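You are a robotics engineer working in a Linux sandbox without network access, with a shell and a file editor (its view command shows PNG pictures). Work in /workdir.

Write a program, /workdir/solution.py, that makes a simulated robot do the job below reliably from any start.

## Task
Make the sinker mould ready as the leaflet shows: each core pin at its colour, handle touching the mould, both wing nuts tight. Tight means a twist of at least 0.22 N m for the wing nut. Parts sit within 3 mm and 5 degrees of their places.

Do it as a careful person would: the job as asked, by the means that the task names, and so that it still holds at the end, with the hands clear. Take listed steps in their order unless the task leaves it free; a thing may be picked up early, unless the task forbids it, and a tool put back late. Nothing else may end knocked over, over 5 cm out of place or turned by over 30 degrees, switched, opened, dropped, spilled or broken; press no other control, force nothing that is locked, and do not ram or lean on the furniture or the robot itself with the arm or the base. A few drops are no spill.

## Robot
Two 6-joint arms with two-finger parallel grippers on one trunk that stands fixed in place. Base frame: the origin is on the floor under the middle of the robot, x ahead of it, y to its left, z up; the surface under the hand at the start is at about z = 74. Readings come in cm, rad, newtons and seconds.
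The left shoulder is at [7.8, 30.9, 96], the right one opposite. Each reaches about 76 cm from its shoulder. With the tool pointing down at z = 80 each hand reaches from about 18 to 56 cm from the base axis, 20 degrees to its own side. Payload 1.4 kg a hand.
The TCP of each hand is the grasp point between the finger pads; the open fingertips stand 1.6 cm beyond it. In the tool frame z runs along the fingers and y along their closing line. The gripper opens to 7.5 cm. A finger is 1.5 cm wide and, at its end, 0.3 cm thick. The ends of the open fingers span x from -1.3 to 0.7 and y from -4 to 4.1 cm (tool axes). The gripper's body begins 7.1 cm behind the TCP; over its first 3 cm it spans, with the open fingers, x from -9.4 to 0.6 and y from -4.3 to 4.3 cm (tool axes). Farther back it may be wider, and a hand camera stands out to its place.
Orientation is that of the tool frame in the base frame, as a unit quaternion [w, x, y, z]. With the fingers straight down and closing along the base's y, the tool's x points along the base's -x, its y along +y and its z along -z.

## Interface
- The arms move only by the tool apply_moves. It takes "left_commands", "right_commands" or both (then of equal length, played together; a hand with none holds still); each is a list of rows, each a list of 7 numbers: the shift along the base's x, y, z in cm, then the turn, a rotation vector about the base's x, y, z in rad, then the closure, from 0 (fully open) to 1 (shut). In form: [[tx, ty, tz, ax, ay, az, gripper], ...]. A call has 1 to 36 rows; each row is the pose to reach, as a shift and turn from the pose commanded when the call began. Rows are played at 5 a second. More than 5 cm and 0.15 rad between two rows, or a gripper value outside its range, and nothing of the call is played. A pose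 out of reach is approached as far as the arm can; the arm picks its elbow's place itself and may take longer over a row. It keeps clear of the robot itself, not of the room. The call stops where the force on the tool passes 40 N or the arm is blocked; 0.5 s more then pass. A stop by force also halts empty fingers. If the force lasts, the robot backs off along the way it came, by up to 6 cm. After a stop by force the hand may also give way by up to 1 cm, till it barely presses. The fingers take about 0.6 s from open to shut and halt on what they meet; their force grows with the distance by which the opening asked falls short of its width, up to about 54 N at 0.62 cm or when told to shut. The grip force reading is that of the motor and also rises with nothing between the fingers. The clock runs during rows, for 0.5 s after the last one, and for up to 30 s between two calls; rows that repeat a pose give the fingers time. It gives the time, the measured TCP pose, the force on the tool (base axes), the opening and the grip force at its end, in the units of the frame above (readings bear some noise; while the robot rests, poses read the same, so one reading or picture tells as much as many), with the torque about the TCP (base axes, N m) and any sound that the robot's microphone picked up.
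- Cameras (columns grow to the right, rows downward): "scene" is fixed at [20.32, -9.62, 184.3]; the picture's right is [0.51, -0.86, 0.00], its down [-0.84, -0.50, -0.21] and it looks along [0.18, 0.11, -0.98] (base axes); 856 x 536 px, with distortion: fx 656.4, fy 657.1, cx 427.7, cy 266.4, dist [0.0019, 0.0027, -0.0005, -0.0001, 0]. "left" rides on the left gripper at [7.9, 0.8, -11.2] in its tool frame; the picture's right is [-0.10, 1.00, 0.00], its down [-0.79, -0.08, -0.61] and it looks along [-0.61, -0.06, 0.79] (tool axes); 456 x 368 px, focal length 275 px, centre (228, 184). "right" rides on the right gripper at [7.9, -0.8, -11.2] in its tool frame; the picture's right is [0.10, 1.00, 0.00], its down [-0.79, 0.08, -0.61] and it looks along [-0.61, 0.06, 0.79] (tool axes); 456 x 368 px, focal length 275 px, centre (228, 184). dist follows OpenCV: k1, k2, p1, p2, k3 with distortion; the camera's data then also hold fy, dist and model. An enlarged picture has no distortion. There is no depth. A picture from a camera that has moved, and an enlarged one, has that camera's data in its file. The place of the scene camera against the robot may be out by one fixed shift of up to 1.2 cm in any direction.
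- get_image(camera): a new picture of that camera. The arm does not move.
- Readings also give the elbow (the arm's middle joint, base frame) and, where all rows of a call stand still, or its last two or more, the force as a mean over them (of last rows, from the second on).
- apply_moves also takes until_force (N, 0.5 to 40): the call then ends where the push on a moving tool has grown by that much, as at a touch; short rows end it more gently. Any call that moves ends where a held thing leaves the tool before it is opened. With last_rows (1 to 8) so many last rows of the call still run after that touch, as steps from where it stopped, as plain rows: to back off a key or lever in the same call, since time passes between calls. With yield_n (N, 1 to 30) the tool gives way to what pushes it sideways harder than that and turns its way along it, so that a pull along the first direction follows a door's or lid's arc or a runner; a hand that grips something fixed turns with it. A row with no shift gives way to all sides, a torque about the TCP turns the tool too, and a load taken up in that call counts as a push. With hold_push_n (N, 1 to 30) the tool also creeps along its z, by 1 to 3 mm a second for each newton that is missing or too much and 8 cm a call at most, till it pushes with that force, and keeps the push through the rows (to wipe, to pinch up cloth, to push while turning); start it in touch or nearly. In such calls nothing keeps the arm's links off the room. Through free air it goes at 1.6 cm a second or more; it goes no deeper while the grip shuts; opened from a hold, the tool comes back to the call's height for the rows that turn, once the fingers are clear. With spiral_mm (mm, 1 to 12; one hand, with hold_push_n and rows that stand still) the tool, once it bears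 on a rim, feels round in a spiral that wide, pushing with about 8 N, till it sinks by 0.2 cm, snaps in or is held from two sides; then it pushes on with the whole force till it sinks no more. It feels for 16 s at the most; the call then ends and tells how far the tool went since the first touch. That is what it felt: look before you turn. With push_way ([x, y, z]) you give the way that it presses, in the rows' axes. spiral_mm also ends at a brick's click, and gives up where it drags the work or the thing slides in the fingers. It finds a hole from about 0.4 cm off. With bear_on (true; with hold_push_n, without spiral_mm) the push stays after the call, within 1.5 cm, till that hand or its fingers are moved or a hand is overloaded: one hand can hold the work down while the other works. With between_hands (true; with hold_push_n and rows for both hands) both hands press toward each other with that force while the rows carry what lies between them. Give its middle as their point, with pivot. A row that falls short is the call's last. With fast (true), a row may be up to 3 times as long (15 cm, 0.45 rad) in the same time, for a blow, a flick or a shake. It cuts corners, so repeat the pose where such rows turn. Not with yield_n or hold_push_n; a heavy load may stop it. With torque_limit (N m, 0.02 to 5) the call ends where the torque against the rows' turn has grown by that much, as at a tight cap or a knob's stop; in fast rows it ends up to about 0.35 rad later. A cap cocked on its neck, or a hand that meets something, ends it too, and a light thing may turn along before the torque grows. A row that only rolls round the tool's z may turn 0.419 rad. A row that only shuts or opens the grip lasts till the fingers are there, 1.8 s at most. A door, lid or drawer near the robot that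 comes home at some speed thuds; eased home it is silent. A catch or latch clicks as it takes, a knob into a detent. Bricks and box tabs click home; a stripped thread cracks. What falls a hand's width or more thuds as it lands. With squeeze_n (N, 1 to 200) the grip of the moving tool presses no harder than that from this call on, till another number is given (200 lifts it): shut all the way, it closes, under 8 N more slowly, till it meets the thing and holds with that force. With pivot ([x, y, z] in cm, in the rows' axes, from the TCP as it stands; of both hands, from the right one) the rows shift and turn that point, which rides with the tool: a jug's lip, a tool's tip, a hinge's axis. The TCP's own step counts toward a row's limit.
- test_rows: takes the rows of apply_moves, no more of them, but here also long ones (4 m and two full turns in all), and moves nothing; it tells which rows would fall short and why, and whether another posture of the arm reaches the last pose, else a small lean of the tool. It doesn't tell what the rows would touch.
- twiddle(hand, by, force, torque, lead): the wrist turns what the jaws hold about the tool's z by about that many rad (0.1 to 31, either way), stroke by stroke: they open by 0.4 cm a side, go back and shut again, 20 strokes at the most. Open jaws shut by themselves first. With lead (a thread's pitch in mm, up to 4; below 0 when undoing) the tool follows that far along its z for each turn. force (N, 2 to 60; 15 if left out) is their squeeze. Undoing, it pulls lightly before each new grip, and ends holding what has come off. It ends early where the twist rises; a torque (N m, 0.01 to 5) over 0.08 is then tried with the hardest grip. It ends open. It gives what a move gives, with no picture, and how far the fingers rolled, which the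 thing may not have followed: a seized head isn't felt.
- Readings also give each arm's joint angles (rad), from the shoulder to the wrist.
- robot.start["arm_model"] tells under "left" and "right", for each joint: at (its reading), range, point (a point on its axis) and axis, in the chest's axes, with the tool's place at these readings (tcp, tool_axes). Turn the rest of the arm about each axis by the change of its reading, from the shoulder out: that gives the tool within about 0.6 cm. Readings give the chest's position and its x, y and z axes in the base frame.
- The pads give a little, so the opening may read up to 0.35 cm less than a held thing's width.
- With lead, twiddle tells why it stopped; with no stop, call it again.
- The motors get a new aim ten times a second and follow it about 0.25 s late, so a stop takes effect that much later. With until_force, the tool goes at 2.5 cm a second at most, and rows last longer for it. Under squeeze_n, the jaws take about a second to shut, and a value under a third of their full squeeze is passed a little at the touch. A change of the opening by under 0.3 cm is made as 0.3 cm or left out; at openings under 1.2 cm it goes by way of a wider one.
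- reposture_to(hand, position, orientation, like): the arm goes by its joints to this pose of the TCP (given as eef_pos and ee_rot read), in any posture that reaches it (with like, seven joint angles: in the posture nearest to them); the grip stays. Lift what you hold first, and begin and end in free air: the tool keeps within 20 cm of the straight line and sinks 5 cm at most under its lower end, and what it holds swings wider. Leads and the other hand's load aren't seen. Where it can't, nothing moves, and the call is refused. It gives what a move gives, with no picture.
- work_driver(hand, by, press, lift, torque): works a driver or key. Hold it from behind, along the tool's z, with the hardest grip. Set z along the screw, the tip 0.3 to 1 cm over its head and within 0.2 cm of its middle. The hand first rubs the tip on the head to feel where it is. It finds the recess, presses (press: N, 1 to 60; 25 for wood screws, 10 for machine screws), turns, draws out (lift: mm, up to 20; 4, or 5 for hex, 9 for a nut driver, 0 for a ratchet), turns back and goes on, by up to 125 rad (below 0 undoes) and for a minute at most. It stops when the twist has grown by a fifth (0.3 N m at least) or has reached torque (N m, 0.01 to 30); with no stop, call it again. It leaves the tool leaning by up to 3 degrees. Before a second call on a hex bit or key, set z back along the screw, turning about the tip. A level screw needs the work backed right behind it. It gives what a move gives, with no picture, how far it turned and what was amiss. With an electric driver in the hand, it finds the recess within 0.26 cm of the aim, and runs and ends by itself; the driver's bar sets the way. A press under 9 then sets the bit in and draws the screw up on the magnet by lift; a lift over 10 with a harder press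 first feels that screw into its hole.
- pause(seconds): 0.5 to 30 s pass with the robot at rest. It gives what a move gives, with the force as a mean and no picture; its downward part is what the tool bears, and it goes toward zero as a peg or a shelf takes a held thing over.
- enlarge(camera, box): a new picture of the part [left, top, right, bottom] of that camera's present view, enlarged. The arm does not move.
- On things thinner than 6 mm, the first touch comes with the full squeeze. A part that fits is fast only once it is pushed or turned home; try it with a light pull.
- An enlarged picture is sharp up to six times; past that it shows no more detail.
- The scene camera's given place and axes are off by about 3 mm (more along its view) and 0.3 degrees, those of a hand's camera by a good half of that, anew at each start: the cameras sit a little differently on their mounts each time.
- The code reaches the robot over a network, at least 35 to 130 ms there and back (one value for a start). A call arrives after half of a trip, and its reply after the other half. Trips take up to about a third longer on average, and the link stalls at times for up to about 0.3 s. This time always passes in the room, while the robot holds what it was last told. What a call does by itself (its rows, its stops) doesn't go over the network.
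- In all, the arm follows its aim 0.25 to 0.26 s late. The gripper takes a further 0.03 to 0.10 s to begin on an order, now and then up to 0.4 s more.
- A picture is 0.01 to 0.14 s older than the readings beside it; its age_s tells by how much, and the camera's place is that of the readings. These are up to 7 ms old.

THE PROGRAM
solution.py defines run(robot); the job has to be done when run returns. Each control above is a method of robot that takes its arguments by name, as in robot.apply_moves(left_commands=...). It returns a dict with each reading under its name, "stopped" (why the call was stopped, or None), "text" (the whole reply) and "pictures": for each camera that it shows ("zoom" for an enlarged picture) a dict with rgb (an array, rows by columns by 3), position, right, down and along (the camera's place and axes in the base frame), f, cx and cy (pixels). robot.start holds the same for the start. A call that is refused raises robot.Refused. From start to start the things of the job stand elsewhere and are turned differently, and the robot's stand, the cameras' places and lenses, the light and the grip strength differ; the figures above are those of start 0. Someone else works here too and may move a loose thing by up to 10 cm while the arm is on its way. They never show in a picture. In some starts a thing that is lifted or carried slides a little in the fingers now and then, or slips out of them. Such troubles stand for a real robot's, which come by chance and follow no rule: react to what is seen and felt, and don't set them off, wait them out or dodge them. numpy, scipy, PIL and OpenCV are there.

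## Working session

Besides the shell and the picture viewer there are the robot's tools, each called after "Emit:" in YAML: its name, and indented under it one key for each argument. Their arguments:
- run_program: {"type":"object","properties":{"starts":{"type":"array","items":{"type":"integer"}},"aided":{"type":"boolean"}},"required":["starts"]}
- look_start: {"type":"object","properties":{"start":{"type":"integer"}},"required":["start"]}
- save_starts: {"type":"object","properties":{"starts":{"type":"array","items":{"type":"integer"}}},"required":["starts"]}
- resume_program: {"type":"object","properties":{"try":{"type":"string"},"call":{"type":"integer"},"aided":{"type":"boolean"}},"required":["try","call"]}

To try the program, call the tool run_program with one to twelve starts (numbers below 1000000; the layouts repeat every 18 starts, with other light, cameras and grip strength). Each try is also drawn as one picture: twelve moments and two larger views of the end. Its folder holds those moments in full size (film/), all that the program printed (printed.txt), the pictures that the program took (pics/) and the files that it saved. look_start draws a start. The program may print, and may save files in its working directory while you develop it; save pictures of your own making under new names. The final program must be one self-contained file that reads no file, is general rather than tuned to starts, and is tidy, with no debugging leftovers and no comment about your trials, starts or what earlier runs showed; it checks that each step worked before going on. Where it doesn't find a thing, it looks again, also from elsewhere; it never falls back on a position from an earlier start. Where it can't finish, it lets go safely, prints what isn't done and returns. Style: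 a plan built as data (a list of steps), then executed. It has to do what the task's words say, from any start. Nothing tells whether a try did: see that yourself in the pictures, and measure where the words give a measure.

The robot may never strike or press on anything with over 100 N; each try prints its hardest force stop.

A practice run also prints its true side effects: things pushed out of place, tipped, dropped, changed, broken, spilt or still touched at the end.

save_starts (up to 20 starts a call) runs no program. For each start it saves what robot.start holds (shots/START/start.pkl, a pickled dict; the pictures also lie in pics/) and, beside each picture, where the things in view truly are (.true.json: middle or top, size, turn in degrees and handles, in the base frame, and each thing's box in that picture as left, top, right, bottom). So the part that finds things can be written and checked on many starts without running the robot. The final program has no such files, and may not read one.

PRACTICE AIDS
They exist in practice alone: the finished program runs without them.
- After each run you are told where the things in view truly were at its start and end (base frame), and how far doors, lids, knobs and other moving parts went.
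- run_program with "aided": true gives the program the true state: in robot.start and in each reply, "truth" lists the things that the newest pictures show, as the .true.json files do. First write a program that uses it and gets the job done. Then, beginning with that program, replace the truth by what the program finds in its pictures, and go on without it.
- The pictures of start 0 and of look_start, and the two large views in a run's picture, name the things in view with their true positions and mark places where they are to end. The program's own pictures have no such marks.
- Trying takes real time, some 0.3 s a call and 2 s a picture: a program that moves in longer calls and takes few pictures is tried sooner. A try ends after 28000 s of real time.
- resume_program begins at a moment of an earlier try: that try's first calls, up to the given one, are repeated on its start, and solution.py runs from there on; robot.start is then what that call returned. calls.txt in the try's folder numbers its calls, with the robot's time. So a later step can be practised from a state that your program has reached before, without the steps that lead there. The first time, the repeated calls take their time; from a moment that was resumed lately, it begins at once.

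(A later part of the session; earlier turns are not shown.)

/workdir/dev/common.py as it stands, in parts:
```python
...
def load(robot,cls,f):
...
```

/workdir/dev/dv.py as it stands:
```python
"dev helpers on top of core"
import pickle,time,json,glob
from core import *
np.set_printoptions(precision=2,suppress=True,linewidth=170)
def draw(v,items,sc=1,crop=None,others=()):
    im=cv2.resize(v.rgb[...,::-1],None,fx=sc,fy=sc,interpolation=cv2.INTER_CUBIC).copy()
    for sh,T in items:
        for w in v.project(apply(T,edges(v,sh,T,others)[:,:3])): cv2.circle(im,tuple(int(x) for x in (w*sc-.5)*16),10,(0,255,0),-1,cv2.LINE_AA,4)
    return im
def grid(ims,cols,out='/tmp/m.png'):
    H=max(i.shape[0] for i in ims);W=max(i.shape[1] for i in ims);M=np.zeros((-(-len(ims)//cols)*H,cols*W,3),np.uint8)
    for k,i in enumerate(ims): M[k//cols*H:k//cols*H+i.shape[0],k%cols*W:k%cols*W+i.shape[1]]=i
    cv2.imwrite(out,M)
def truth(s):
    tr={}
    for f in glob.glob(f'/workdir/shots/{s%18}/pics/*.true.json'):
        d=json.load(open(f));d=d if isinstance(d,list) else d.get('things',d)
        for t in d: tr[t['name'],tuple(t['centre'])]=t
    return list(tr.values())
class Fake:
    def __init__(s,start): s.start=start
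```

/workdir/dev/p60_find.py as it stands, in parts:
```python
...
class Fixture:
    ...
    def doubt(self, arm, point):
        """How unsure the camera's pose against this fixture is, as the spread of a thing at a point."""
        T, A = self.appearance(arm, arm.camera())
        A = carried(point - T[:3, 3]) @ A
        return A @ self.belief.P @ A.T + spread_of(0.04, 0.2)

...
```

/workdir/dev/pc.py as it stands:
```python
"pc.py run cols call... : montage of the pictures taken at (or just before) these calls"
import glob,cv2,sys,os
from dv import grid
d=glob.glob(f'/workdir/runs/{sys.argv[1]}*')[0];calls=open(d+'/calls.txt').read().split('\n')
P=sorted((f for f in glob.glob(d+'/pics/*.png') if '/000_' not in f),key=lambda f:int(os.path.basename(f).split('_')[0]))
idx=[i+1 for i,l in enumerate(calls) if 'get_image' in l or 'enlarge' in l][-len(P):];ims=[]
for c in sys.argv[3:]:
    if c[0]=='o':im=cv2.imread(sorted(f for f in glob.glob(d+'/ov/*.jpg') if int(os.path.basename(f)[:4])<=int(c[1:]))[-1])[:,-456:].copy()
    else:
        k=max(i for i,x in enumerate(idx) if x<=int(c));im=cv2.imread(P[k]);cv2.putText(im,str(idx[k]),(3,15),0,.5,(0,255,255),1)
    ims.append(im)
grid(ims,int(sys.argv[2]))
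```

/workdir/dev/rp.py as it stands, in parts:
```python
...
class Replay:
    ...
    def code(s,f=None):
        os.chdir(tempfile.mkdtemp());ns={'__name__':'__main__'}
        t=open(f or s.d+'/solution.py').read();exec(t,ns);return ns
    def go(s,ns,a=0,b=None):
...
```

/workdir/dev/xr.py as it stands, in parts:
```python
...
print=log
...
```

Emit:
run_program:
  starts: [0,2,8,15]
  aided: true

```text
start 0: the program ran to its end; ended at 2008 s after 1521 calls; force stops 0; side effects: none; picture: runs/027_start0/film.png
truly, at the start (base frame, cm): sinker mould middle [46.7, -4.0, 77.1], turned -92.0 degrees; blue core pin middle [48.0, 27.7, 76.8], turned -90.0 degrees; red core pin middle [48.0, 31.3, 76.8], turned -90.0 degrees; yellow core pin middle [48.0, 34.9, 76.8], turned -90.0 degrees; red core pin middle [47.9, 16.9, 76.8], turned -90.0 degrees; blue core pin middle [48.0, 24.1, 76.8], turned -90.0 degrees; yellow core pin middle [47.9, 20.5, 76.8], turned -90.0 degrees; brass dowel middle [56.5, 29.9, 76.6], turned 90.0 degrees; brass dowel middle [41.0, 37.7, 76.6], turned 139.0 degrees; mould top middle [52.0, -36.5, 76.9], turned -98.0 degrees; thick washer middle [44.4, -25.3, 76.1], turned 82.0 degrees; thick washer middle [43.7, -30.3, 76.1], turned 82.0 degrees; wing nut middle [37.1, -37.2, 74.8], turned 77.0 degrees; wing nut middle [43.2, -47.1, 76.2], turned 52.0 degrees; clamp board middle [47.5, -35.9, 75.2], turned -98.0 degrees; pin board middle [49.3, 25.9, 75.5], turned -90.0 degrees
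truly, at the end (base frame, cm): sinker mould middle [46.7, -4.0, 77.1], turned -92.0 degrees; blue core pin middle [47.4, -8.5, 77.0], turned -92.0 degrees; red core pin middle [47.5, -5.5, 77.0], turned -92.0 degrees; yellow core pin middle [47.3, -11.5, 77.0], turned -91.0 degrees; red core pin middle [47.7, 0.5, 77.0], turned -92.0 degrees; blue core pin middle [47.8, 3.5, 77.0], turned -92.0 degrees; yellow core pin middle [47.6, -2.5, 77.0], turned -91.0 degrees; brass dowel middle [50.7, 5.7, 76.8], turned 77.0 degrees; brass dowel middle [50.1, -13.9, 76.8], turned 73.0 degrees; mould top middle [48.8, -4.0, 77.7], turned -92.0 degrees; thick washer middle [48.5, 7.4, 78.6], turned 120.0 degrees; thick washer middle [47.8, -15.5, 78.6], turned 104.0 degrees; wing nut middle [48.6, 7.4, 79.8], turned -158.0 degrees; wing nut middle [47.8, -15.4, 79.8], turned -44.0 degrees; clamp board middle [47.5, -35.9, 75.2], turned -98.0 degrees; pin board middle [49.3, 25.9, 75.5], turned -90.0 degrees
calls 1521 real 1065 s cpu 76
[1521 1065s] The mould is ready.

start 2: the program ran to its end; ended at 2558 s after 2000 calls; force stops 0; side effects: none; picture: runs/027_start2/film.png
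truly, at the start (base frame, cm): sinker mould middle [49.4, -6.0, 77.1], turned -94.0 degrees; blue core pin middle [50.8, 29.3, 76.8], turned -89.0 degrees; red core pin middle [50.7, 32.9, 76.8], turned -89.0 degrees; yellow core pin middle [50.7, 36.5, 76.8], turned -89.0 degrees; red core pin middle [51.0, 18.5, 76.8], turned -89.0 degrees; blue core pin middle [50.9, 25.7, 76.8], turned -89.0 degrees; yellow core pin middle [51.0, 22.1, 76.8], turned -89.0 degrees; brass dowel middle [59.3, 31.6, 76.6], turned 91.0 degrees; brass dowel middle [37.8, 8.3, 75.4], turned -82.0 degrees; mould top middle [53.6, -36.1, 76.9], turned -79.0 degrees; thick washer middle [42.8, -28.0, 76.1], turned 101.0 degrees; thick washer middle [43.8, -32.9, 76.1], turned 101.0 degrees; wing nut middle [45.1, -39.8, 76.2], turned -79.0 degrees; wing nut middle [41.7, -49.1, 75.3], turned 164.0 degrees; pin board middle [52.1, 27.5, 75.5], turned -89.0 degrees; clamp board middle [49.2, -37.0, 75.2], turned -79.0 degrees
truly, at the end (base frame, cm): sinker mould middle [49.4, -6.0, 77.1], turned -94.0 degrees; blue core pin middle [50.0, -10.6, 77.0], turned -95.0 degrees; red core pin middle [50.6, -1.6, 77.0], turned -94.0 degrees; yellow core pin middle [50.4, -4.6, 77.0], turned -95.0 degrees; red core pin middle [50.2, -7.5, 77.0], turned -95.0 degrees; blue core pin middle [50.9, 1.4, 77.0], turned -95.0 degrees; yellow core pin middle [49.7, -13.6, 77.0], turned -95.0 degrees; brass dowel middle [52.4, -16.1, 76.8], turned -108.0 degrees; mould top middle [51.5, -6.2, 77.7], turned -95.0 degrees; thick washer middle [51.8, 5.2, 78.6], turned 144.0 degrees; thick washer middle [50.1, -17.5, 78.6], turned 87.0 degrees; wing nut middle [51.8, 5.2, 79.8], turned -11.0 degrees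; wing nut middle [50.1, -17.5, 79.8], turned -127.0 degrees; clamp board middle [49.2, -36.9, 75.2], turned -79.0 degrees; pin board middle [52.1, 27.5, 75.5], turned -89.0 degrees
calls 2000 real 1286 s cpu 94
[2000 1286s] The mould is ready.

start 8: the program ran to its end; ended at 3007 s after 2526 calls; force stops 0; side effects: none; picture: runs/027_start8/film.png
truly, at the start (base frame, cm): sinker mould middle [54.5, 4.5, 77.1], turned -93.0 degrees; blue core pin middle [53.5, 39.1, 76.8], turned -88.0 degrees; red core pin middle [53.4, 42.7, 76.8], turned -88.0 degrees; yellow core pin middle [53.3, 46.3, 76.8], turned -88.0 degrees; red core pin middle [53.8, 28.3, 76.8], turned -88.0 degrees; blue core pin middle [53.6, 35.5, 76.8], turned -88.0 degrees; yellow core pin middle [53.7, 31.9, 76.8], turned -88.0 degrees; brass dowel middle [61.9, 41.6, 76.6], turned 92.0 degrees; brass dowel middle [64.6, 9.2, 75.4], turned -52.0 degrees; mould top middle [56.1, -27.7, 76.9], turned -65.0 degrees; thick washer middle [43.7, -22.5, 76.1], turned 115.0 degrees; thick washer middle [45.9, -27.0, 76.1], turned 115.0 degrees; wing nut middle [47.5, -32.9, 76.2], turned -54.0 degrees; wing nut middle [52.3, -47.3, 74.8], turned -170.0 degrees; clamp board middle [52.1, -29.6, 75.2], turned -65.0 degrees; pin board middle [54.9, 37.4, 75.5], turned -88.0 degrees
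truly, at the end (base frame, cm): sinker mould middle [54.5, 4.6, 77.1], turned -93.0 degrees; blue core pin middle [55.1, 0.0, 77.0], turned -93.0 degrees; red core pin middle [55.6, 9.0, 77.0], turned -93.0 degrees; yellow core pin middle [55.5, 6.0, 77.0], turned -93.0 degrees; red core pin middle [55.3, 3.0, 77.0], turned -92.0 degrees; blue core pin middle [55.8, 12.0, 77.0], turned -93.0 degrees; yellow core pin middle [55.0, -3.0, 77.0], turned -92.0 degrees; brass dowel middle [58.7, 14.1, 76.8], turned 74.0 degrees; brass dowel middle [57.6, -5.4, 76.8], turned -84.0 degrees; mould top middle [32.0, 20.7, 74.7], turned 75.0 degrees; thick washer middle [43.7, -22.5, 76.1], turned 115.0 degrees; thick washer middle [45.9, -27.0, 76.1], turned 115.0 degrees; wing nut middle [47.5, -32.9, 76.2], turned -54.0 degrees; wing nut middle [52.3, -47.3, 74.8], turned -170.0 degrees; pin board middle [54.9, 37.4, 75.5], turned -88.0 degrees; clamp board middle [52.1, -29.6, 75.2], turned -65.0 degrees
calls 2526 real 1560 s cpu 165
[2526 1560s] Not done: top on the mould; left washer on its stud; right washer on its stud; left nut on its stud; right nut on its stud; left nut tigh

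start 15: the program ran to its end; ended at 2362 s after 1540 calls; force stops 0; side effects: none; picture: runs/027_start15/film.png
truly, at the start (base frame, cm): sinker mould middle [55.1, 1.3, 77.1], turned -92.0 degrees; blue core pin middle [54.6, 34.9, 76.8], turned -113.0 degrees; red core pin middle [56.0, 38.2, 76.8], turned -113.0 degrees; yellow core pin middle [57.4, 41.5, 76.8], turned -113.0 degrees; red core pin middle [50.3, 24.9, 76.8], turned -113.0 degrees; blue core pin middle [53.2, 31.6, 76.8], turned -113.0 degrees; yellow core pin middle [51.8, 28.3, 76.8], turned -113.0 degrees; brass dowel middle [63.3, 33.6, 76.6], turned 67.0 degrees; brass dowel middle [41.1, 14.3, 75.4], turned -88.0 degrees; mould top middle [63.5, -28.5, 76.9], turned -89.0 degrees; thick washer middle [54.3, -18.7, 76.1], turned 91.0 degrees; thick washer middle [54.4, -23.7, 76.1], turned 91.0 degrees; wing nut middle [47.9, -26.3, 74.9], turned 81.0 degrees; wing nut middle [51.7, -47.7, 75.0], turned 60.0 degrees; clamp board middle [59.0, -28.6, 75.2], turned -89.0 degrees; pin board middle [55.1, 32.7, 75.5], turned -113.0 degrees
truly, at the end (base frame, cm): sinker mould middle [55.1, 1.3, 77.1], turned -92.0 degrees; blue core pin middle [55.8, -3.3, 77.0], turned -92.0 degrees; red core pin middle [56.0, -0.2, 77.0], turned -93.0 degrees; yellow core pin middle [55.7, -6.3, 77.0], turned -92.0 degrees; red core pin middle [56.2, 5.7, 77.0], turned -92.0 degrees; blue core pin middle [56.3, 8.7, 77.0], turned -92.0 degrees; yellow core pin middle [56.1, 2.7, 77.0], turned -92.0 degrees; brass dowel middle [58.5, -8.7, 76.8], turned 14.0 degrees; brass dowel middle [59.2, 10.9, 76.8], turned -57.0 degrees; mould top middle [69.3, -28.4, 75.8],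 turned -90.0 degrees; thick washer middle [54.3, -18.7, 76.1], turned 91.0 degrees; thick washer middle [54.4, -23.7, 76.1], turned 91.0 degrees; wing nut middle [47.9, -26.3, 74.9], turned 81.0 degrees; wing nut middle [51.7, -47.7, 75.0], turned 60.0 degrees; pin board middle [55.1, 32.7, 75.5], turned -113.0 degrees; clamp board middle [58.9, -28.6, 75.2], turned -89.0 degrees
calls 1540 real 1239 s cpu 397
[1540 1239s] Not done: top on the mould; left washer on its stud; right washer on its stud; left nut on its stud; right nut on its stud; left nut tigh
```

```bash
cd /workdir/dev
./S 027
```

```text
== 027_start0 1521 calls 1065s
  (rec3) 106:ld 
  129 left dowel in its hole: the dowel has shifted in the fingers
   (set_d1,put_a1) 142:ld 
  174 left dowel in its hole: the dowel has shifted in the fingers
   (set_d1,put_a1,check1) 194:ld (touch1) 286:rd 364:1 423:2 465:3 508:4 556:5 607:6 661:to (touch2,press1) 784:lw 837:rw 890:ln 
  898 left nut on its stud: the nut is not where it was
   902:ln (set_d1) 983:rn (rec1) 1054:lnT (take_14,tq2) 1250:rnT (take_14,tq2) 
  1521 The mould is ready.
== 027_start15 1540 calls 1239s
  (rec3) 106:ld 177:rd 248:1 298:2 346:3 414:4 466:5 511:6 590:to 
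  625 apply_moves stopped in row 4 (right hand): the held thing left the tool; the commanded pose is now the mea
  625 top on the mould: stopped in row 4 (right hand): the held thing left the tool; the commanded pose is now the measured one
   629:to (rec13) 
  768 top on the mould: a top could not be found
   (check1) 779:to (rec14) 
  924 top on the mould: a top could not be found
   928:to (rec13) 
  1072 top on the mould: a top could not be found
   1076:to (rec14) 
  1226 top on the mould: a top could not be found
   1230:to (rec13) 
  1374 top on the mould: a top could not be found
   1378:to (rec15) 
  1534 top on the mould: a top could not be found
  1540 Not done: top on the mould; left washer on its stud; right washer on its stud; left nut on its stud; right nut on its stud; left nut tight;
== 027_start2 2000 calls 1286s
  (rec3) 106:ld 172:rd 220:1 280:2 334:3 390:4 438:5 482:6 (mend2,rec1) 
  581 yellow pin in groove 6: not as it should be: yellow pin in groove 6
   585:6 643:to 
  684 apply_moves stopped in row 5 (right hand): the held thing left the tool; the commanded pose is now the mea
  684 top on the mould: stopped in row 5 (right hand): the held thing left the tool; the commanded pose is now the measured one
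   688:to (rec2,set_d1,touch1,press3,mend2) 
  867 top on the mould: not as it should be: top on the mould
   (check1) 879:to (press1,mend1) 1050:lw 1112:rw 1165:ln 1219:rn 1279:lnT (take_20,tq2) 1599:rnT (take_14,tq2,mend4) 
  2000 The mould is ready.
== 027_start8 2526 calls 1560s
  (rec3) 114:ld 169:rd 206:1 259:2 295:3 358:4 402:5 453:6 493:to 
  508 top on the mould: neither arm can bring the top to its place
   512:to 
  527 top on the mould: neither arm can bring the top to its place
   (check1) 538:to (set_d1) 
  579 top on the mould: the top is not where it was
   583:to (rec11) 
  708 apply_moves stopped in row 9 (left hand): the held thing left the tool; the commanded pose is now the meas
  708 top on the mould: stopped in row 9 (left hand): the held thing left the tool; the commanded pose is now the measured one
   712:to (rec1,set_d1,touch10) 
  1297 top on the mould: the top would not go on
   (set_d1,put_a1) 1311:to (touch10) 
  1924 top on the mould: the top would not go on
   (set_d1,put_a1) 1943:to (touch10) 
  2505 top on the mould: the top would not go on
   (set_d1,put_a1) 
  2526 Not done: top on the mould; left washer on its stud; right washer on its stud; left nut on its stud; right nut on its stud; left nut tight;
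```

```bash
cd /workdir/dev; ./L 027_start15 590 630 '  fix|> pick' | cut -c1-170; ./L 027_start2 643 690 '  fix|> pick'| cut -c1-170; cat > tr.py <<'E'
"tr.py run from to name: readings and truth by call"
import pickle,sys,glob
R=pickle.load(open(glob.glob(f'/workdir/runs/{sys.argv[1]}*')[0]+'/rec.pkl','rb'));last=None
for i in range(int(sys.argv[2]),int(sys.argv[3])+1):
    n,k,r=R[i-1]
    if n!='apply_moves':continue
    h='right' if 'right_commands' in k else 'left';t=[(t['centre'],t['yaw'],t['tilt']) for t in r.get('truth') or [] if sys.argv[4] in t['name']]
    print(i,h[0],len(k[h+'_commands']),r[h+'_eef_pos'],r[h+'_gripper_width'],r[h+'_gripper_force'],r[h+'_force'],t if t!=last else '');last=t
E
./r tr.py 027_start15 612 628 top; ./r tr.py 027_start2 674 686 top;  ./r pc.py 027_start15 4 o608 615 621 631
```

```text
[590 374s]   sight q 0.87 n 45 [ 0.01 -0.01  0.01] [-0.3  0.5  0.3] sd [0.1  0.03 0.08]
[590 374s] < miss yellow pin [0.01 0.01 0.01][-0.4 -0.4  0.3] [([7.57, -1.24, 0.0], 9, 0)] 
[590 374s] CHECKPOINT before top on the mould
[592 375s] < miss dowel None [([-9.74, 1.66, -0.2], 0, 35)] 
[595 377s]   sight q 1.00 n 72 [ 0.01  0.02 -0.03] [ 0.2  0.5 -0. ] sd [0.06 0.02 0.05]
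[595 377s] < miss dowel [-0.02  0.01 -0.03][-0.5  0.2 -0. ] [([-9.74, 1.66, -0.2], 0, 35)] 
[596 377s]   sight q 0.76 n 55 [ 0.  0. -0.] [-0.1 -0.4 -0.3] sd [0.03 0.05 0.03]
[596 377s] < miss dowel [-0.  0. -0.][ 0.4 -0.1 -0.3] [([9.88, 1.65, -0.2], 0, 106)] 
[597 377s]   sight q 0.86 n 77 [-0.01 -0.    0.01] [-0.2  0.5 -0.5] sd [0.06 0.04 0.07]
[597 377s] < miss blue pin [ 0.   -0.01  0.01][-0.5 -0.2 -0.5] [([-7.44, -1.16, 0.0], 0, 0)] 
[598 378s]   sight q 0.85 n 61 [-0.03  0.    0.  ] [-0.3  1.3 -0.6] sd [0.05 0.05 0.06]
[598 378s] < miss red pin [-0.   -0.03  0.  ][-1.3 -0.4 -0.6] [([-4.44, -1.15, 0.0], 0, 0)] 
[599 378s]   sight q 0.91 n 94 [-0.06 -0.01  0.04] [ 0.9  1.1 -0.7] sd [0.04 0.05 0.05]
[599 378s] < miss yellow pin [ 0.01 -0.06  0.04][-1.2  0.8 -0.7] [([-1.43, -1.15, 0.0], 0, 0)] 
[600 378s]   sight q 0.82 n 72 [-0.02  0.01 -0.02] [ 0.2  1.4 -2.5] sd [0.04 0.05 0.04]
[600 378s] < miss red pin [-0.01 -0.02 -0.02][-1.4  0.1 -2.5] [([1.47, -1.15, 0.0], 0, -1)] 
[603 380s]   sight q 0.82 n 47 [ 0.06  0.08 -0.06] [ 0.2  1.  -1. ] sd [0.07 0.04 0.08]
[603 380s] < miss red pin [-0.08  0.05 -0.06][-1.   0.1 -1. ] [([1.47, -1.15, 0.0], 0, -1)] 
[604 380s]   sight q 0.83 n 58 [ 0.08  0.02 -0.03] [ 0.  -0.2  0.5] sd [0.06 0.04 0.07]
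[604 380s] < miss blue pin [-0.02  0.07 -0.03][0.2 0.  0.5] [([4.57, -1.24, 0.0], 0, 0)] 
[605 380s]   sight q 0.86 n 55 [ 0.09  0.02 -0.03] [ 0.2  1.  -0.8] sd [0.05 0.05 0.06]
[605 380s] < miss yellow pin [-0.02  0.08 -0.03][-1.   0.2 -0.8] [([7.57, -1.24, 0.0], 9, 0)] 
[605 381s] < plan_route top [ 62.3 -29.1  76.9] tilt 0 yaw -89 right cost 4.9 lean 28 w 5.8 open 7.5 rel 6.6 goal lean 0 goal lean 28 stop None 
[608 384s]   sight q 0.92 n 257 [ 0.05 -0.16 -0.05] [-0.1 -0.  -0.3] sd [0.01 0.05 0.05]
[616 387s]   sight q 0.94 n 266 [0.04 0.12 0.03] [ 0.1 -0.   0.4] sd [0.01 0.05 0.04]
[618 388s]   sight q 0.95 n 294 [-0.01  0.02  0.03] [-0.   0.   0.1] sd [0.01 0.04 0.03]
[624 391s]   sight q 0.93 n 283 [0.02 0.02 0.01] [-0.  -0.1  1.8] sd [0.02 0.01 0.04]
[624 391s]   sight q 0.92 n 281 [0.02 0.02 0.01] [-0.1 -0.1  1.8] sd [0.03 0.01 0.05]
[624 391s] < pick w 5.72 held [0.47 0.19 1.79] vs plan [-0.04  0.02 -0.05  0.   -0.01  0.03] 
[625 392s]   ! apply_moves stopped in row 4 (right hand): the held thing left the tool; the commanded pose is now the measured one
[625 392s] top on the mould: stopped in row 4 (right hand): the held thing left the tool; the commanded pose is now the measured one
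[629 393s] < recover None 
[629 393s] CHECKPOINT before top on the mould
[643 393s]   sight q 0.98 n 54 [-0.03  0.03  0.01] [ 0.3  1.2 -0. ] sd [0.07 0.01 0.09]
[643 393s] < miss yellow pin [-0.03 -0.03  0.01][-1.3  0.2 -0. ] [([7.45, -1.18, 0.0], 3, -1)] 
[643 393s] CHECKPOINT before top on the mould
[645 393s]   sight q 0.96 n 81 [-0.05  0.04  0.02] [-0.5  0.5  1.7] sd [0.04 0.04 0.04]
[645 393s] < miss dowel [-0.04 -0.05  0.02][-0.5 -0.5  1.7] [([-9.79, 1.73, -0.2], 0, 179)] 
[646 394s] < miss dowel None [([9.87, 1.6, -0.2], 0, -19)] 
[649 396s]   sight q 0.98 n 61 [ 0.01 -0.05 -0.19] [ 0.1  1.  -0.2] sd [0.05 0.02 0.11]
[649 396s] < miss dowel [ 0.05  0.01 -0.19][-1.   0.  -0.2] [([9.87, 1.6, -0.2], 0, -19)] 
[652 397s]   sight q 0.94 n 57 [-0.01 -0.   -0.26] [-0.7  1.1  0.7] sd [0.04 0.04 0.11]
[652 397s] < miss dowel [ 0.   -0.01 -0.26][-1.1 -0.8  0.7] [([9.87, 1.6, -0.2], 0, -19)] 
[655 399s]   sight q 1.00 n 68 [-0.02 -0.12 -0.07] [0.6 0.5 0.4] sd [0.06 0.01 0.08]
[655 399s] < miss dowel [ 0.12 -0.01 -0.07][-0.6  0.6  0.4] [([9.87, 1.6, -0.2], 0, -19)] 
[656 399s] < miss blue pin None [([-7.49, -1.12, 0.0], 0, 0)] 
[659 401s]   sight q 0.91 n 73 [ 0.04 -0.03 -0.03] [-0.1  0.3  0.5] sd [0.06 0.04 0.07]
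[659 401s] < miss blue pin [ 0.03  0.04 -0.03][-0.2 -0.1  0.5] [([-7.49, -1.12, 0.0], 0, 0)] 
[660 401s]   sight q 0.81 n 48 [ 0.03 -0.05 -0.03] [0.8 1.4 0.6] sd [0.07 0.03 0.08]
[660 401s] < miss red pin [ 0.05  0.03 -0.03][-1.4  0.8  0.6] [([-4.48, -1.11, 0.0], 0, 0)] 
[661 401s]   sight q 0.78 n 51 [-0.01 -0.08 -0.02] [0.5 1.7 0.8] sd [0.07 0.02 0.09]
[661 401s] < miss yellow pin [ 0.08 -0.01 -0.02][-1.8  0.4  0.8] [([-1.47, -1.1, 0.0], 0, 0)] 
[662 401s] < miss red pin None [([1.54, -1.19, 0.0], 0, 1)] 
[665 403s]   sight q 1.00 n 63 [-0.03 -0.01 -0.01] [0.3 0.7 1.4] sd [0.05 0.02 0.08]
[665 403s] < miss red pin [ 0.01 -0.03 -0.01][-0.7  0.3  1.4] [([1.54, -1.19, 0.0], 0, 1)] 
[666 403s]   sight q 1.00 n 62 [-0.03 -0.01 -0.  ] [0.5 0.4 0.5] sd [0.05 0.01 0.09]
[666 403s] < miss blue pin [ 0.01 -0.03 -0.  ][-0.5  0.5  0.5] [([4.55, -1.18, 0.0], 0, 0)] 
[667 403s]   sight q 0.83 n 55 [-0.05  0.04  0.  ] [-0.2  1.6 -0.1] sd [0.06 0.01 0.09]
[667 403s] < miss yellow pin [-0.03 -0.05  0.  ][-1.6 -0.3 -0.1] [([7.45, -1.18, 0.0], 3, -1)] 
[667 404s] < plan_route top [ 55.  -35.2  76.9] tilt 0 yaw -77 right cost 3.5 lean 11 w 5.7 open 7.5 rel 7.1 goal lean 0 goal lean 11 stop None 
[669 406s]   sight q 0.93 n 262 [ 0.01 -0.01 -0.01] [-0.3 -0.1 -0.2] sd [0.01 0.03 0.05]
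[675 408s]   sight q 0.94 n 267 [ 0.08 -0.01  0.03] [ 0.1 -0.  -0.1] sd [0.01 0.03 0.05]
[677 409s]   sight q 0.90 n 217 [-0.02 -0.05  0.01] [-0.1  0.1  0.3] sd [0.01 0.03 0.04]
[683 411s]   sight q 0.92 n 208 [0.03 0.02 0.03] [0.2 0.2 1.3] sd [0.02 0.01 0.04]
[683 411s]   sight q 0.92 n 207 [0.03 0.02 0.03] [0.2 0.2 1.2] sd [0.02 0.01 0.04]
[683 411s] < pick w 5.7 held [0.12 0.12 1.65] vs plan [0.03 0.02 0.09 0.   0.   0.02] 
[684 412s]   ! apply_moves stopped in row 5 (right hand): the held thing left the tool; the commanded pose is now the measured one
[684 412s] top on the mould: stopped in row 5 (right hand): the held thing left the tool; the commanded pose is now the measured one
[688 414s] < recover None 
[688 414s] CHECKPOINT before top on the mould
[690 414s] < miss dowel None [([-9.79, 1.73, -0.2], 0, 179)] 
612 r 3 [62.3, -28.91, 80.29] 7.5 0.1 [9.8, -1.2, -0.2] [([63.5, -28.5, 76.9], -89.0, 0)]
613 r 3 [62.24, -28.95, 80.18] 7.5 0.0 [-3.4, -0.7, -0.4] 
614 r 3 [62.32, -29.0, 80.26] 7.5 0.0 [4.0, -1.0, 0.4] 
615 r 3 [62.39, -29.03, 80.85] 7.5 0.1 [1.9, 0.0, -0.2] 
617 r 6 [62.95, -29.06, 78.71] 7.5 0.1 [-0.3, 0.5, 1.0] 
619 r 3 [62.8, -28.94, 78.26] 7.5 0.0 [0.3, -0.5, 0.2] 
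620 r 3 [62.93, -28.94, 78.3] 7.5 0.0 [-4.9, 1.0, -0.9] 
621 r 3 [63.04, -28.89, 78.33] 7.5 0.0 [0.0, -0.2, -0.5] 
622 r 3 [63.04, -28.87, 78.32] 5.72 56.0 [-0.8, -0.6, 0.3] 
623 r 9 [63.2, -28.94, 81.5] 5.72 55.7 [6.8, -1.1, -5.4] [([63.6, -28.5, 79.8], -89.0, 0)]
625 r 16 [65.03, -24.88, 90.31] 0.0 30.9 [-3.8, -0.6, -1.3] [([69.3, -28.4, 75.8], -90.0, 24)]
626 r 1 [65.03, -24.87, 90.31] 0.0 30.4 [-4.6, -1.2, -1.2] 
627 r 3 [65.23, -24.83, 90.79] 1.4 0.1 [0.6, 0.8, 0.0] 
628 r 8 [63.82, -25.01, 93.59] 1.4 0.0 [10.9, 0.8, 2.6] 
674 r 3 [53.19, -36.34, 79.68] 7.5 0.0 [-3.3, -0.4, 0.4] [([53.6, -36.1, 76.9], -79.0, 0)]
676 r 6 [53.7, -36.24, 77.87] 7.5 0.1 [-4.4, 0.0, -0.1] 
678 r 3 [53.49, -36.24, 77.1] 7.5 0.1 [-4.1, 0.5, -0.3] 
679 r 3 [53.48, -36.21, 77.18] 7.5 0.1 [-3.5, 0.2, -1.3] 
680 r 3 [53.6, -36.21, 77.4] 7.5 0.0 [-0.7, 0.6, 0.0] 
681 r 3 [53.6, -36.25, 77.39] 5.7 53.7 [-0.3, 0.1, 0.1] 
682 r 9 [53.45, -36.07, 80.55] 5.7 54.1 [-1.5, -0.5, -6.0] [([53.3, -36.1, 79.9], -79.0, 1)]
684 r 16 [56.35, -32.23, 88.58] 0.0 42.0 [9.3, -1.0, 1.8] [([54.4, -36.0, 76.9], -76.0, 0)]
685 r 1 [56.3, -32.83, 88.46] 0.0 41.4 [9.5, -1.5, 1.9] 
686 r 3 [56.24, -32.84, 88.3] 1.4 0.0 [10.5, -0.3, 2.0] 
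```

View /tmp/m.png

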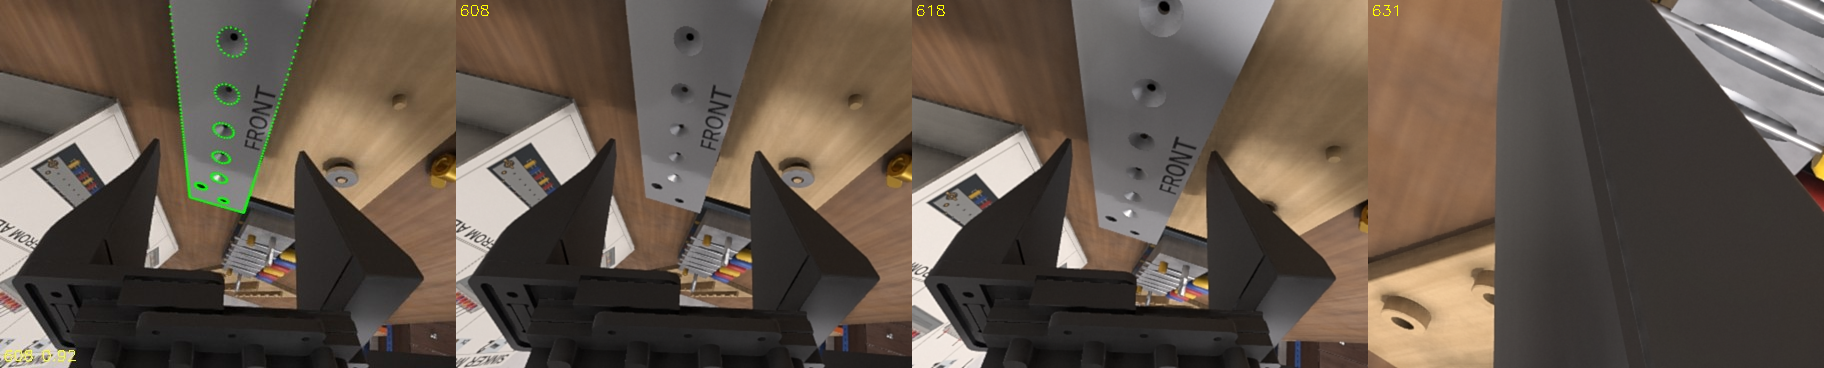

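```bash
cd /workdir/dev; ./L 027_start0 112 176 '  fix|> pick' | cut -c1-170; ./r tr.py 027_start0 122 130 dowel | cut -c1-200;  ./r tr.py 027_start8 704 709 top; ./r pc.py 027_start0 4 o126 o129 o171 o174
```

```text
[114 106s]   sight q 0.65 n 59 [-0.   -0.04  0.01] [-0.1 -0.   0.2] sd [0.06 0.01 0.07]
[117 107s]   sight q 0.62 n 56 [ 0.01  0.03 -0.01] [-0.  -0.2 -0.2] sd [0.07 0.01 0.07]
[125 110s]   sight q 0.51 n 38 [ 0.05 -0.01  0.03] [ 0.1  1.4 -0.1] sd [0.04 0.01 0.07]
[125 111s]   sight q 0.54 n 40 [ 0.04 -0.01  0.05] [0.1 1.4 0. ] sd [0.13 0.02 0.23]
[125 111s] < pick w 0.84 held [ 0.35 -0.01  1.98] vs plan [ 0.08 -0.01  0.12  0.    0.02 -0.  ] 
[129 113s]   sight q 0.38 n 29 [-0.01 -0.    0.  ] [ 0. -0. -0.] sd [0.04 0.01 0.07]
[129 113s]   sight q 0.44 n 33 [-0.02 -0.01  0.02] [ 0.1 -0.1 -0.3] sd [0.13 0.02 0.22]
[129 113s] X align Trouble('the dowel has shifted in the fingers')
[129 113s] X engage Trouble('the dowel has shifted in the fingers')
[129 113s] left dowel in its hole: the dowel has shifted in the fingers
[134 118s]   sight q 0.83 n 60 [0. 0. 0.] [ 0.  -0.   0.2] sd [0.04 0.01 0.07]
[134 118s]   sight q 0.90 n 63 [-0.03 -0.    0.04] [ 0.  -0.3  0.3] sd [0.13 0.02 0.22]
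[142 122s]   sight q 0.83 n 109 [-0.24  0.34 -0.02] [ 1.   1.  10.1] sd [0.07 0.05 0.11]
[142 122s] < set_down ['dowel [31.6 18.4 75.4] tilt 1 yaw -109'] 
[142 122s] < put_aside None 
[142 122s] < recover None 
[142 122s] CHECKPOINT before left dowel in its hole
[142 123s] < plan_route dowel [31.6 18.4 75.4] tilt 1 yaw -109 left cost 0.5 lean 16 w 1.0 open 3.4 rel 2.4 goal lean 0 goal lean 17 stop None 
[145 124s]   sight q 0.89 n 114 [-0.01  0.05  0.  ] [-0.3  0.   0.7] sd [0.06 0.03 0.09]
[153 127s]   sight q 0.79 n 102 [ 0.02 -0.02  0.01] [ 0.1  0.1 -0.9] sd [0.06 0.03 0.08]
[156 128s]   sight q 0.86 n 113 [ 0.01  0.01 -0.  ] [ 0.   0.  -0.9] sd [0.07 0.03 0.07]
[163 131s]   sight q 0.76 n 56 [-0.02 -0.   -0.01] [ 0.1 -0.   0. ] sd [0.04 0.01 0.07]
[163 131s]   sight q 0.75 n 53 [-0.04 -0.    0.01] [ 0.2 -0.1  0.1] sd [0.13 0.02 0.23]
[163 131s] < pick w 0.86 held [ 0.32 -0.    1.9 ] vs plan [ 0.04 -0.    0.05  0.    0.01  0.  ] 
[167 134s]   sight q 0.49 n 36 [-0. -0.  0.] [-0.  0.  0.] sd [0.04 0.01 0.07]
[167 134s]   sight q 0.52 n 38 [-0.02 -0.    0.03] [0.  0.1 0.1] sd [0.13 0.02 0.22]
[174 138s]   sight q 0.37 n 28 [-0. -0.  0.] [ 0. -0. -0.] sd [0.04 0.01 0.07]
[174 138s]   sight q 0.40 n 30 [-0.02 -0.    0.02] [ 0.1 -0.1 -0.1] sd [0.13 0.02 0.22]
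[174 138s] X align Trouble('the dowel has shifted in the fingers')
[174 138s] X engage Trouble('the dowel has shifted in the fingers')
[174 138s] left dowel in its hole: the dowel has shifted in the fingers
122 l 3 [56.44, 29.91, 78.27] 0.84 54.3 [-0.1, 0.3, 0.0] [([56.5, 29.9, 76.6], 90.0, 1), ([41.0, 37.7, 76.6], 139.0, 0)]
123 l 9 [56.34, 29.87, 81.19] 0.84 53.7 [2.0, -0.2, -0.8] [([56.4, 29.9, 79.5], 90.0, 1), ([41.0, 37.7, 76.6], 139.0, 0)]
126 l 15 [50.45, 5.96, 82.85] 0.84 54.0 [-1.2, 0.4, 1.0] [([50.3, 5.2, 81.1], 87.0, 1), ([41.0, 37.7, 76.6], 139.0, 0)]
130 l 11 [50.2, 6.1, 85.1] 0.84 54.1 [8.8, -4.7, -0.8] [([50.0, 5.4, 83.2], 87.0, 0), ([41.0, 37.7, 76.6], 139.0, 0)]
704 l 6 [29.56, -17.78, 76.24] 7.5 0.1 [0.0, -0.8, 0.6] [([29.4, -18.3, 74.7], -90.0, 0)]
706 l 3 [29.61, -17.82, 76.23] 7.5 0.1 [-2.6, 3.3, 0.0] 
707 l 3 [29.61, -17.82, 76.23] 5.57 56.4 [-3.1, 6.4, -0.6] 
708 l 9 [30.33, -19.08, 82.43] 0.0 43.4 [0.6, -2.6, 1.4] [([29.4, -18.1, 74.7], -91.0, 0)]
709 l 1 [30.33, -19.08, 82.42] 0.0 42.9 [1.5, -2.2, 0.3] 
```

View /tmp/m.png

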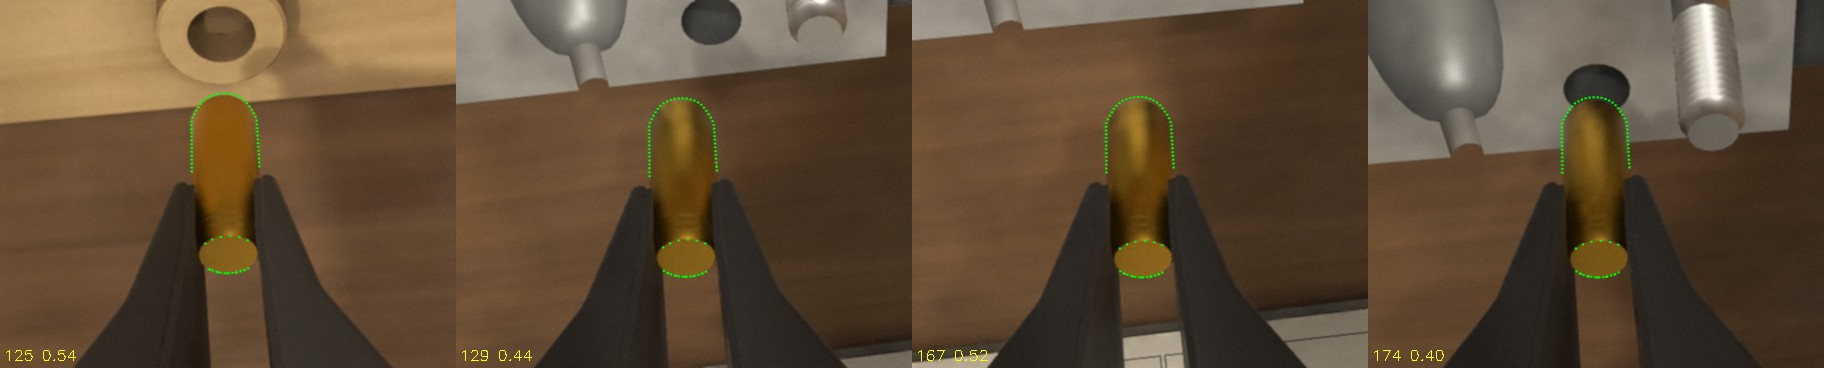

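```bash
cd /workdir/dev; ./L 027_start8 505 900 '  fix|> pick|miss|  sight|CHECK' | cut -c1-170 | head -50; ./r pc.py 027_start8 4 o573 o579 o703 o706 o790 o792 790 791
```

```text
[508 316s] X plan_route Trouble('neither arm can bring the top to its place')
[508 316s] top on the mould: neither arm can bring the top to its place
[512 318s] < recover None 
[527 329s] X plan_route Trouble('neither arm can bring the top to its place')
[527 329s] top on the mould: neither arm can bring the top to its place
[531 331s] < recover None 
[538 335s] < check_fixtures None 
[554 347s] < plan_route top [ 56.6 -27.9  76.9] tilt 0 yaw -65 right cost 1.8 lean 0 w 5.6 open 7.5 rel 7.0 goal lean 0 goal lean 0 stop [ 30. -18.  74.] 
[567 357s] < pick w 5.6 held [-0.02  0.02  1.71] vs plan [-0.02  0.02 -0.04  0.   -0.    0.03] 
[576 363s] < set_down ['top [ 30.1 -17.8  74.9] tilt 1 yaw -90'] 
[576 365s] < plan_route top [ 30.1 -17.8  74.9] tilt 1 yaw -90 left cost 6.8 lean 46 w 5.6 open 7.5 rel 7.0 goal lean 0 goal lean 47 stop None 
[579 369s] X pick Trouble('the top is not where it was')
[579 369s] top on the mould: the top is not where it was
[583 371s] < recover None 
[606 388s] recognise [ 65.81 -60.64  73.97] -> None cpu 3.5
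[612 395s] recognise [ 71.05 -62.53  73.97] -> None cpu 3.7
[627 410s] recognise [74.86  5.29 73.95] -> None cpu 3.5
[634 418s] recognise [ 70.01 -61.2   73.95] -> None cpu 3.4
[640 425s] recognise [ 56.06 -26.59  75.08] -> None cpu 3.6
[646 433s] recognise [73.98 -1.97 73.95] -> None cpu 3.6
[661 448s] recognise [74.05 -1.21 73.95] -> None cpu 3.5
[667 455s] recognise [74.8   8.51 73.95] -> None cpu 3.5
[673 463s] recognise [61.57 37.62 75.09] -> None cpu 3.6
[679 470s] recognise [49.66 37.64 75.12] -> None cpu 3.2
[696 486s] recognise [ 33.43 -16.86  73.96] -> ('top', array([ 29.73, -18.3 ,  74.83]), 1, -90) cpu 3.1
[696 490s] < plan_route top [ 29.7 -18.3  74.8] tilt 1 yaw -90 left cost 2.5 lean 16 w 5.6 open 7.5 rel 7.0 goal lean 0 goal lean 16 stop [32. 18. 74.] cpu 4
[708 498s]   ! apply_moves stopped in row 9 (left hand): the held thing left the tool; the commanded pose is now the measured one
[708 498s] X pick Stopped('stopped in row 9 (left hand): the held thing left the tool; the commanded pose is now the measured one')
[708 498s] top on the mould: stopped in row 9 (left hand): the held thing left the tool; the commanded pose is now the measured one
[712 499s] < recover None 
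[737 514s] recognise [ 33.78 -11.33  73.96] -> ('top', array([ 29.83, -15.23,  74.82]), 3, 88) cpu 3.2
[737 524s] < plan_route top [ 29.8 -15.2  74.8] tilt 3 yaw 88 left cost 2.9 lean 16 w 5.6 open 7.5 rel 7.0 goal lean 0 goal lean 15 stop [32. 18. 74.] cpu 9
[750 531s] < pick w 5.6 held [ 0.35 -0.02  1.88] vs plan [ 0.03 -0.02  0.04  0.01 -0.01  0.  ] 
[760 538s] < set_down ['top [31.9 18.2 74.7] tilt 1 yaw -105'] 
[760 543s] < plan_route top [31.9 18.2 74.7] tilt 1 yaw -105 left cost 7.1 lean 35 w 5.6 open 7.5 rel 7.0 goal lean 0 goal lean 35 stop None cpu 5
[770 549s] < pick w 5.6 held [-0.66 -0.01  1.63] vs plan [-0.04 -0.01 -0.15  0.    0.03 -0.01] 
[818 576s] < align [0.19 0.3  4.37] z-axis [ 0.   -0.01  1.  ] F [-12.1   2.   -4.4] [([-2.92, 0.15, 5.2], 3, 180)] 
[823 585s] < touched sunk 0.63 [ 0.31 -0.36  3.17] z-axis [0.02 0.03 1.  ] F [ 5.7 -2.1  1.2] [([-2.7, -0.34, 3.5], 3, 179)] 
[870 611s] < align [0.14 0.15 4.02] z-axis [-0.01  0.01  1.  ] F [ 8.6 -1.5 -5.6] [([-2.92, 0.15, 4.7], 1, 180)] 
[875 620s] < touched sunk 0.18 [ 0.03 -0.12  3.3 ] z-axis [0.01 0.02 1.  ] F [-2.  -0.2  0.3] [([-2.91, -0.15, 3.9], 2, 180)] 
```

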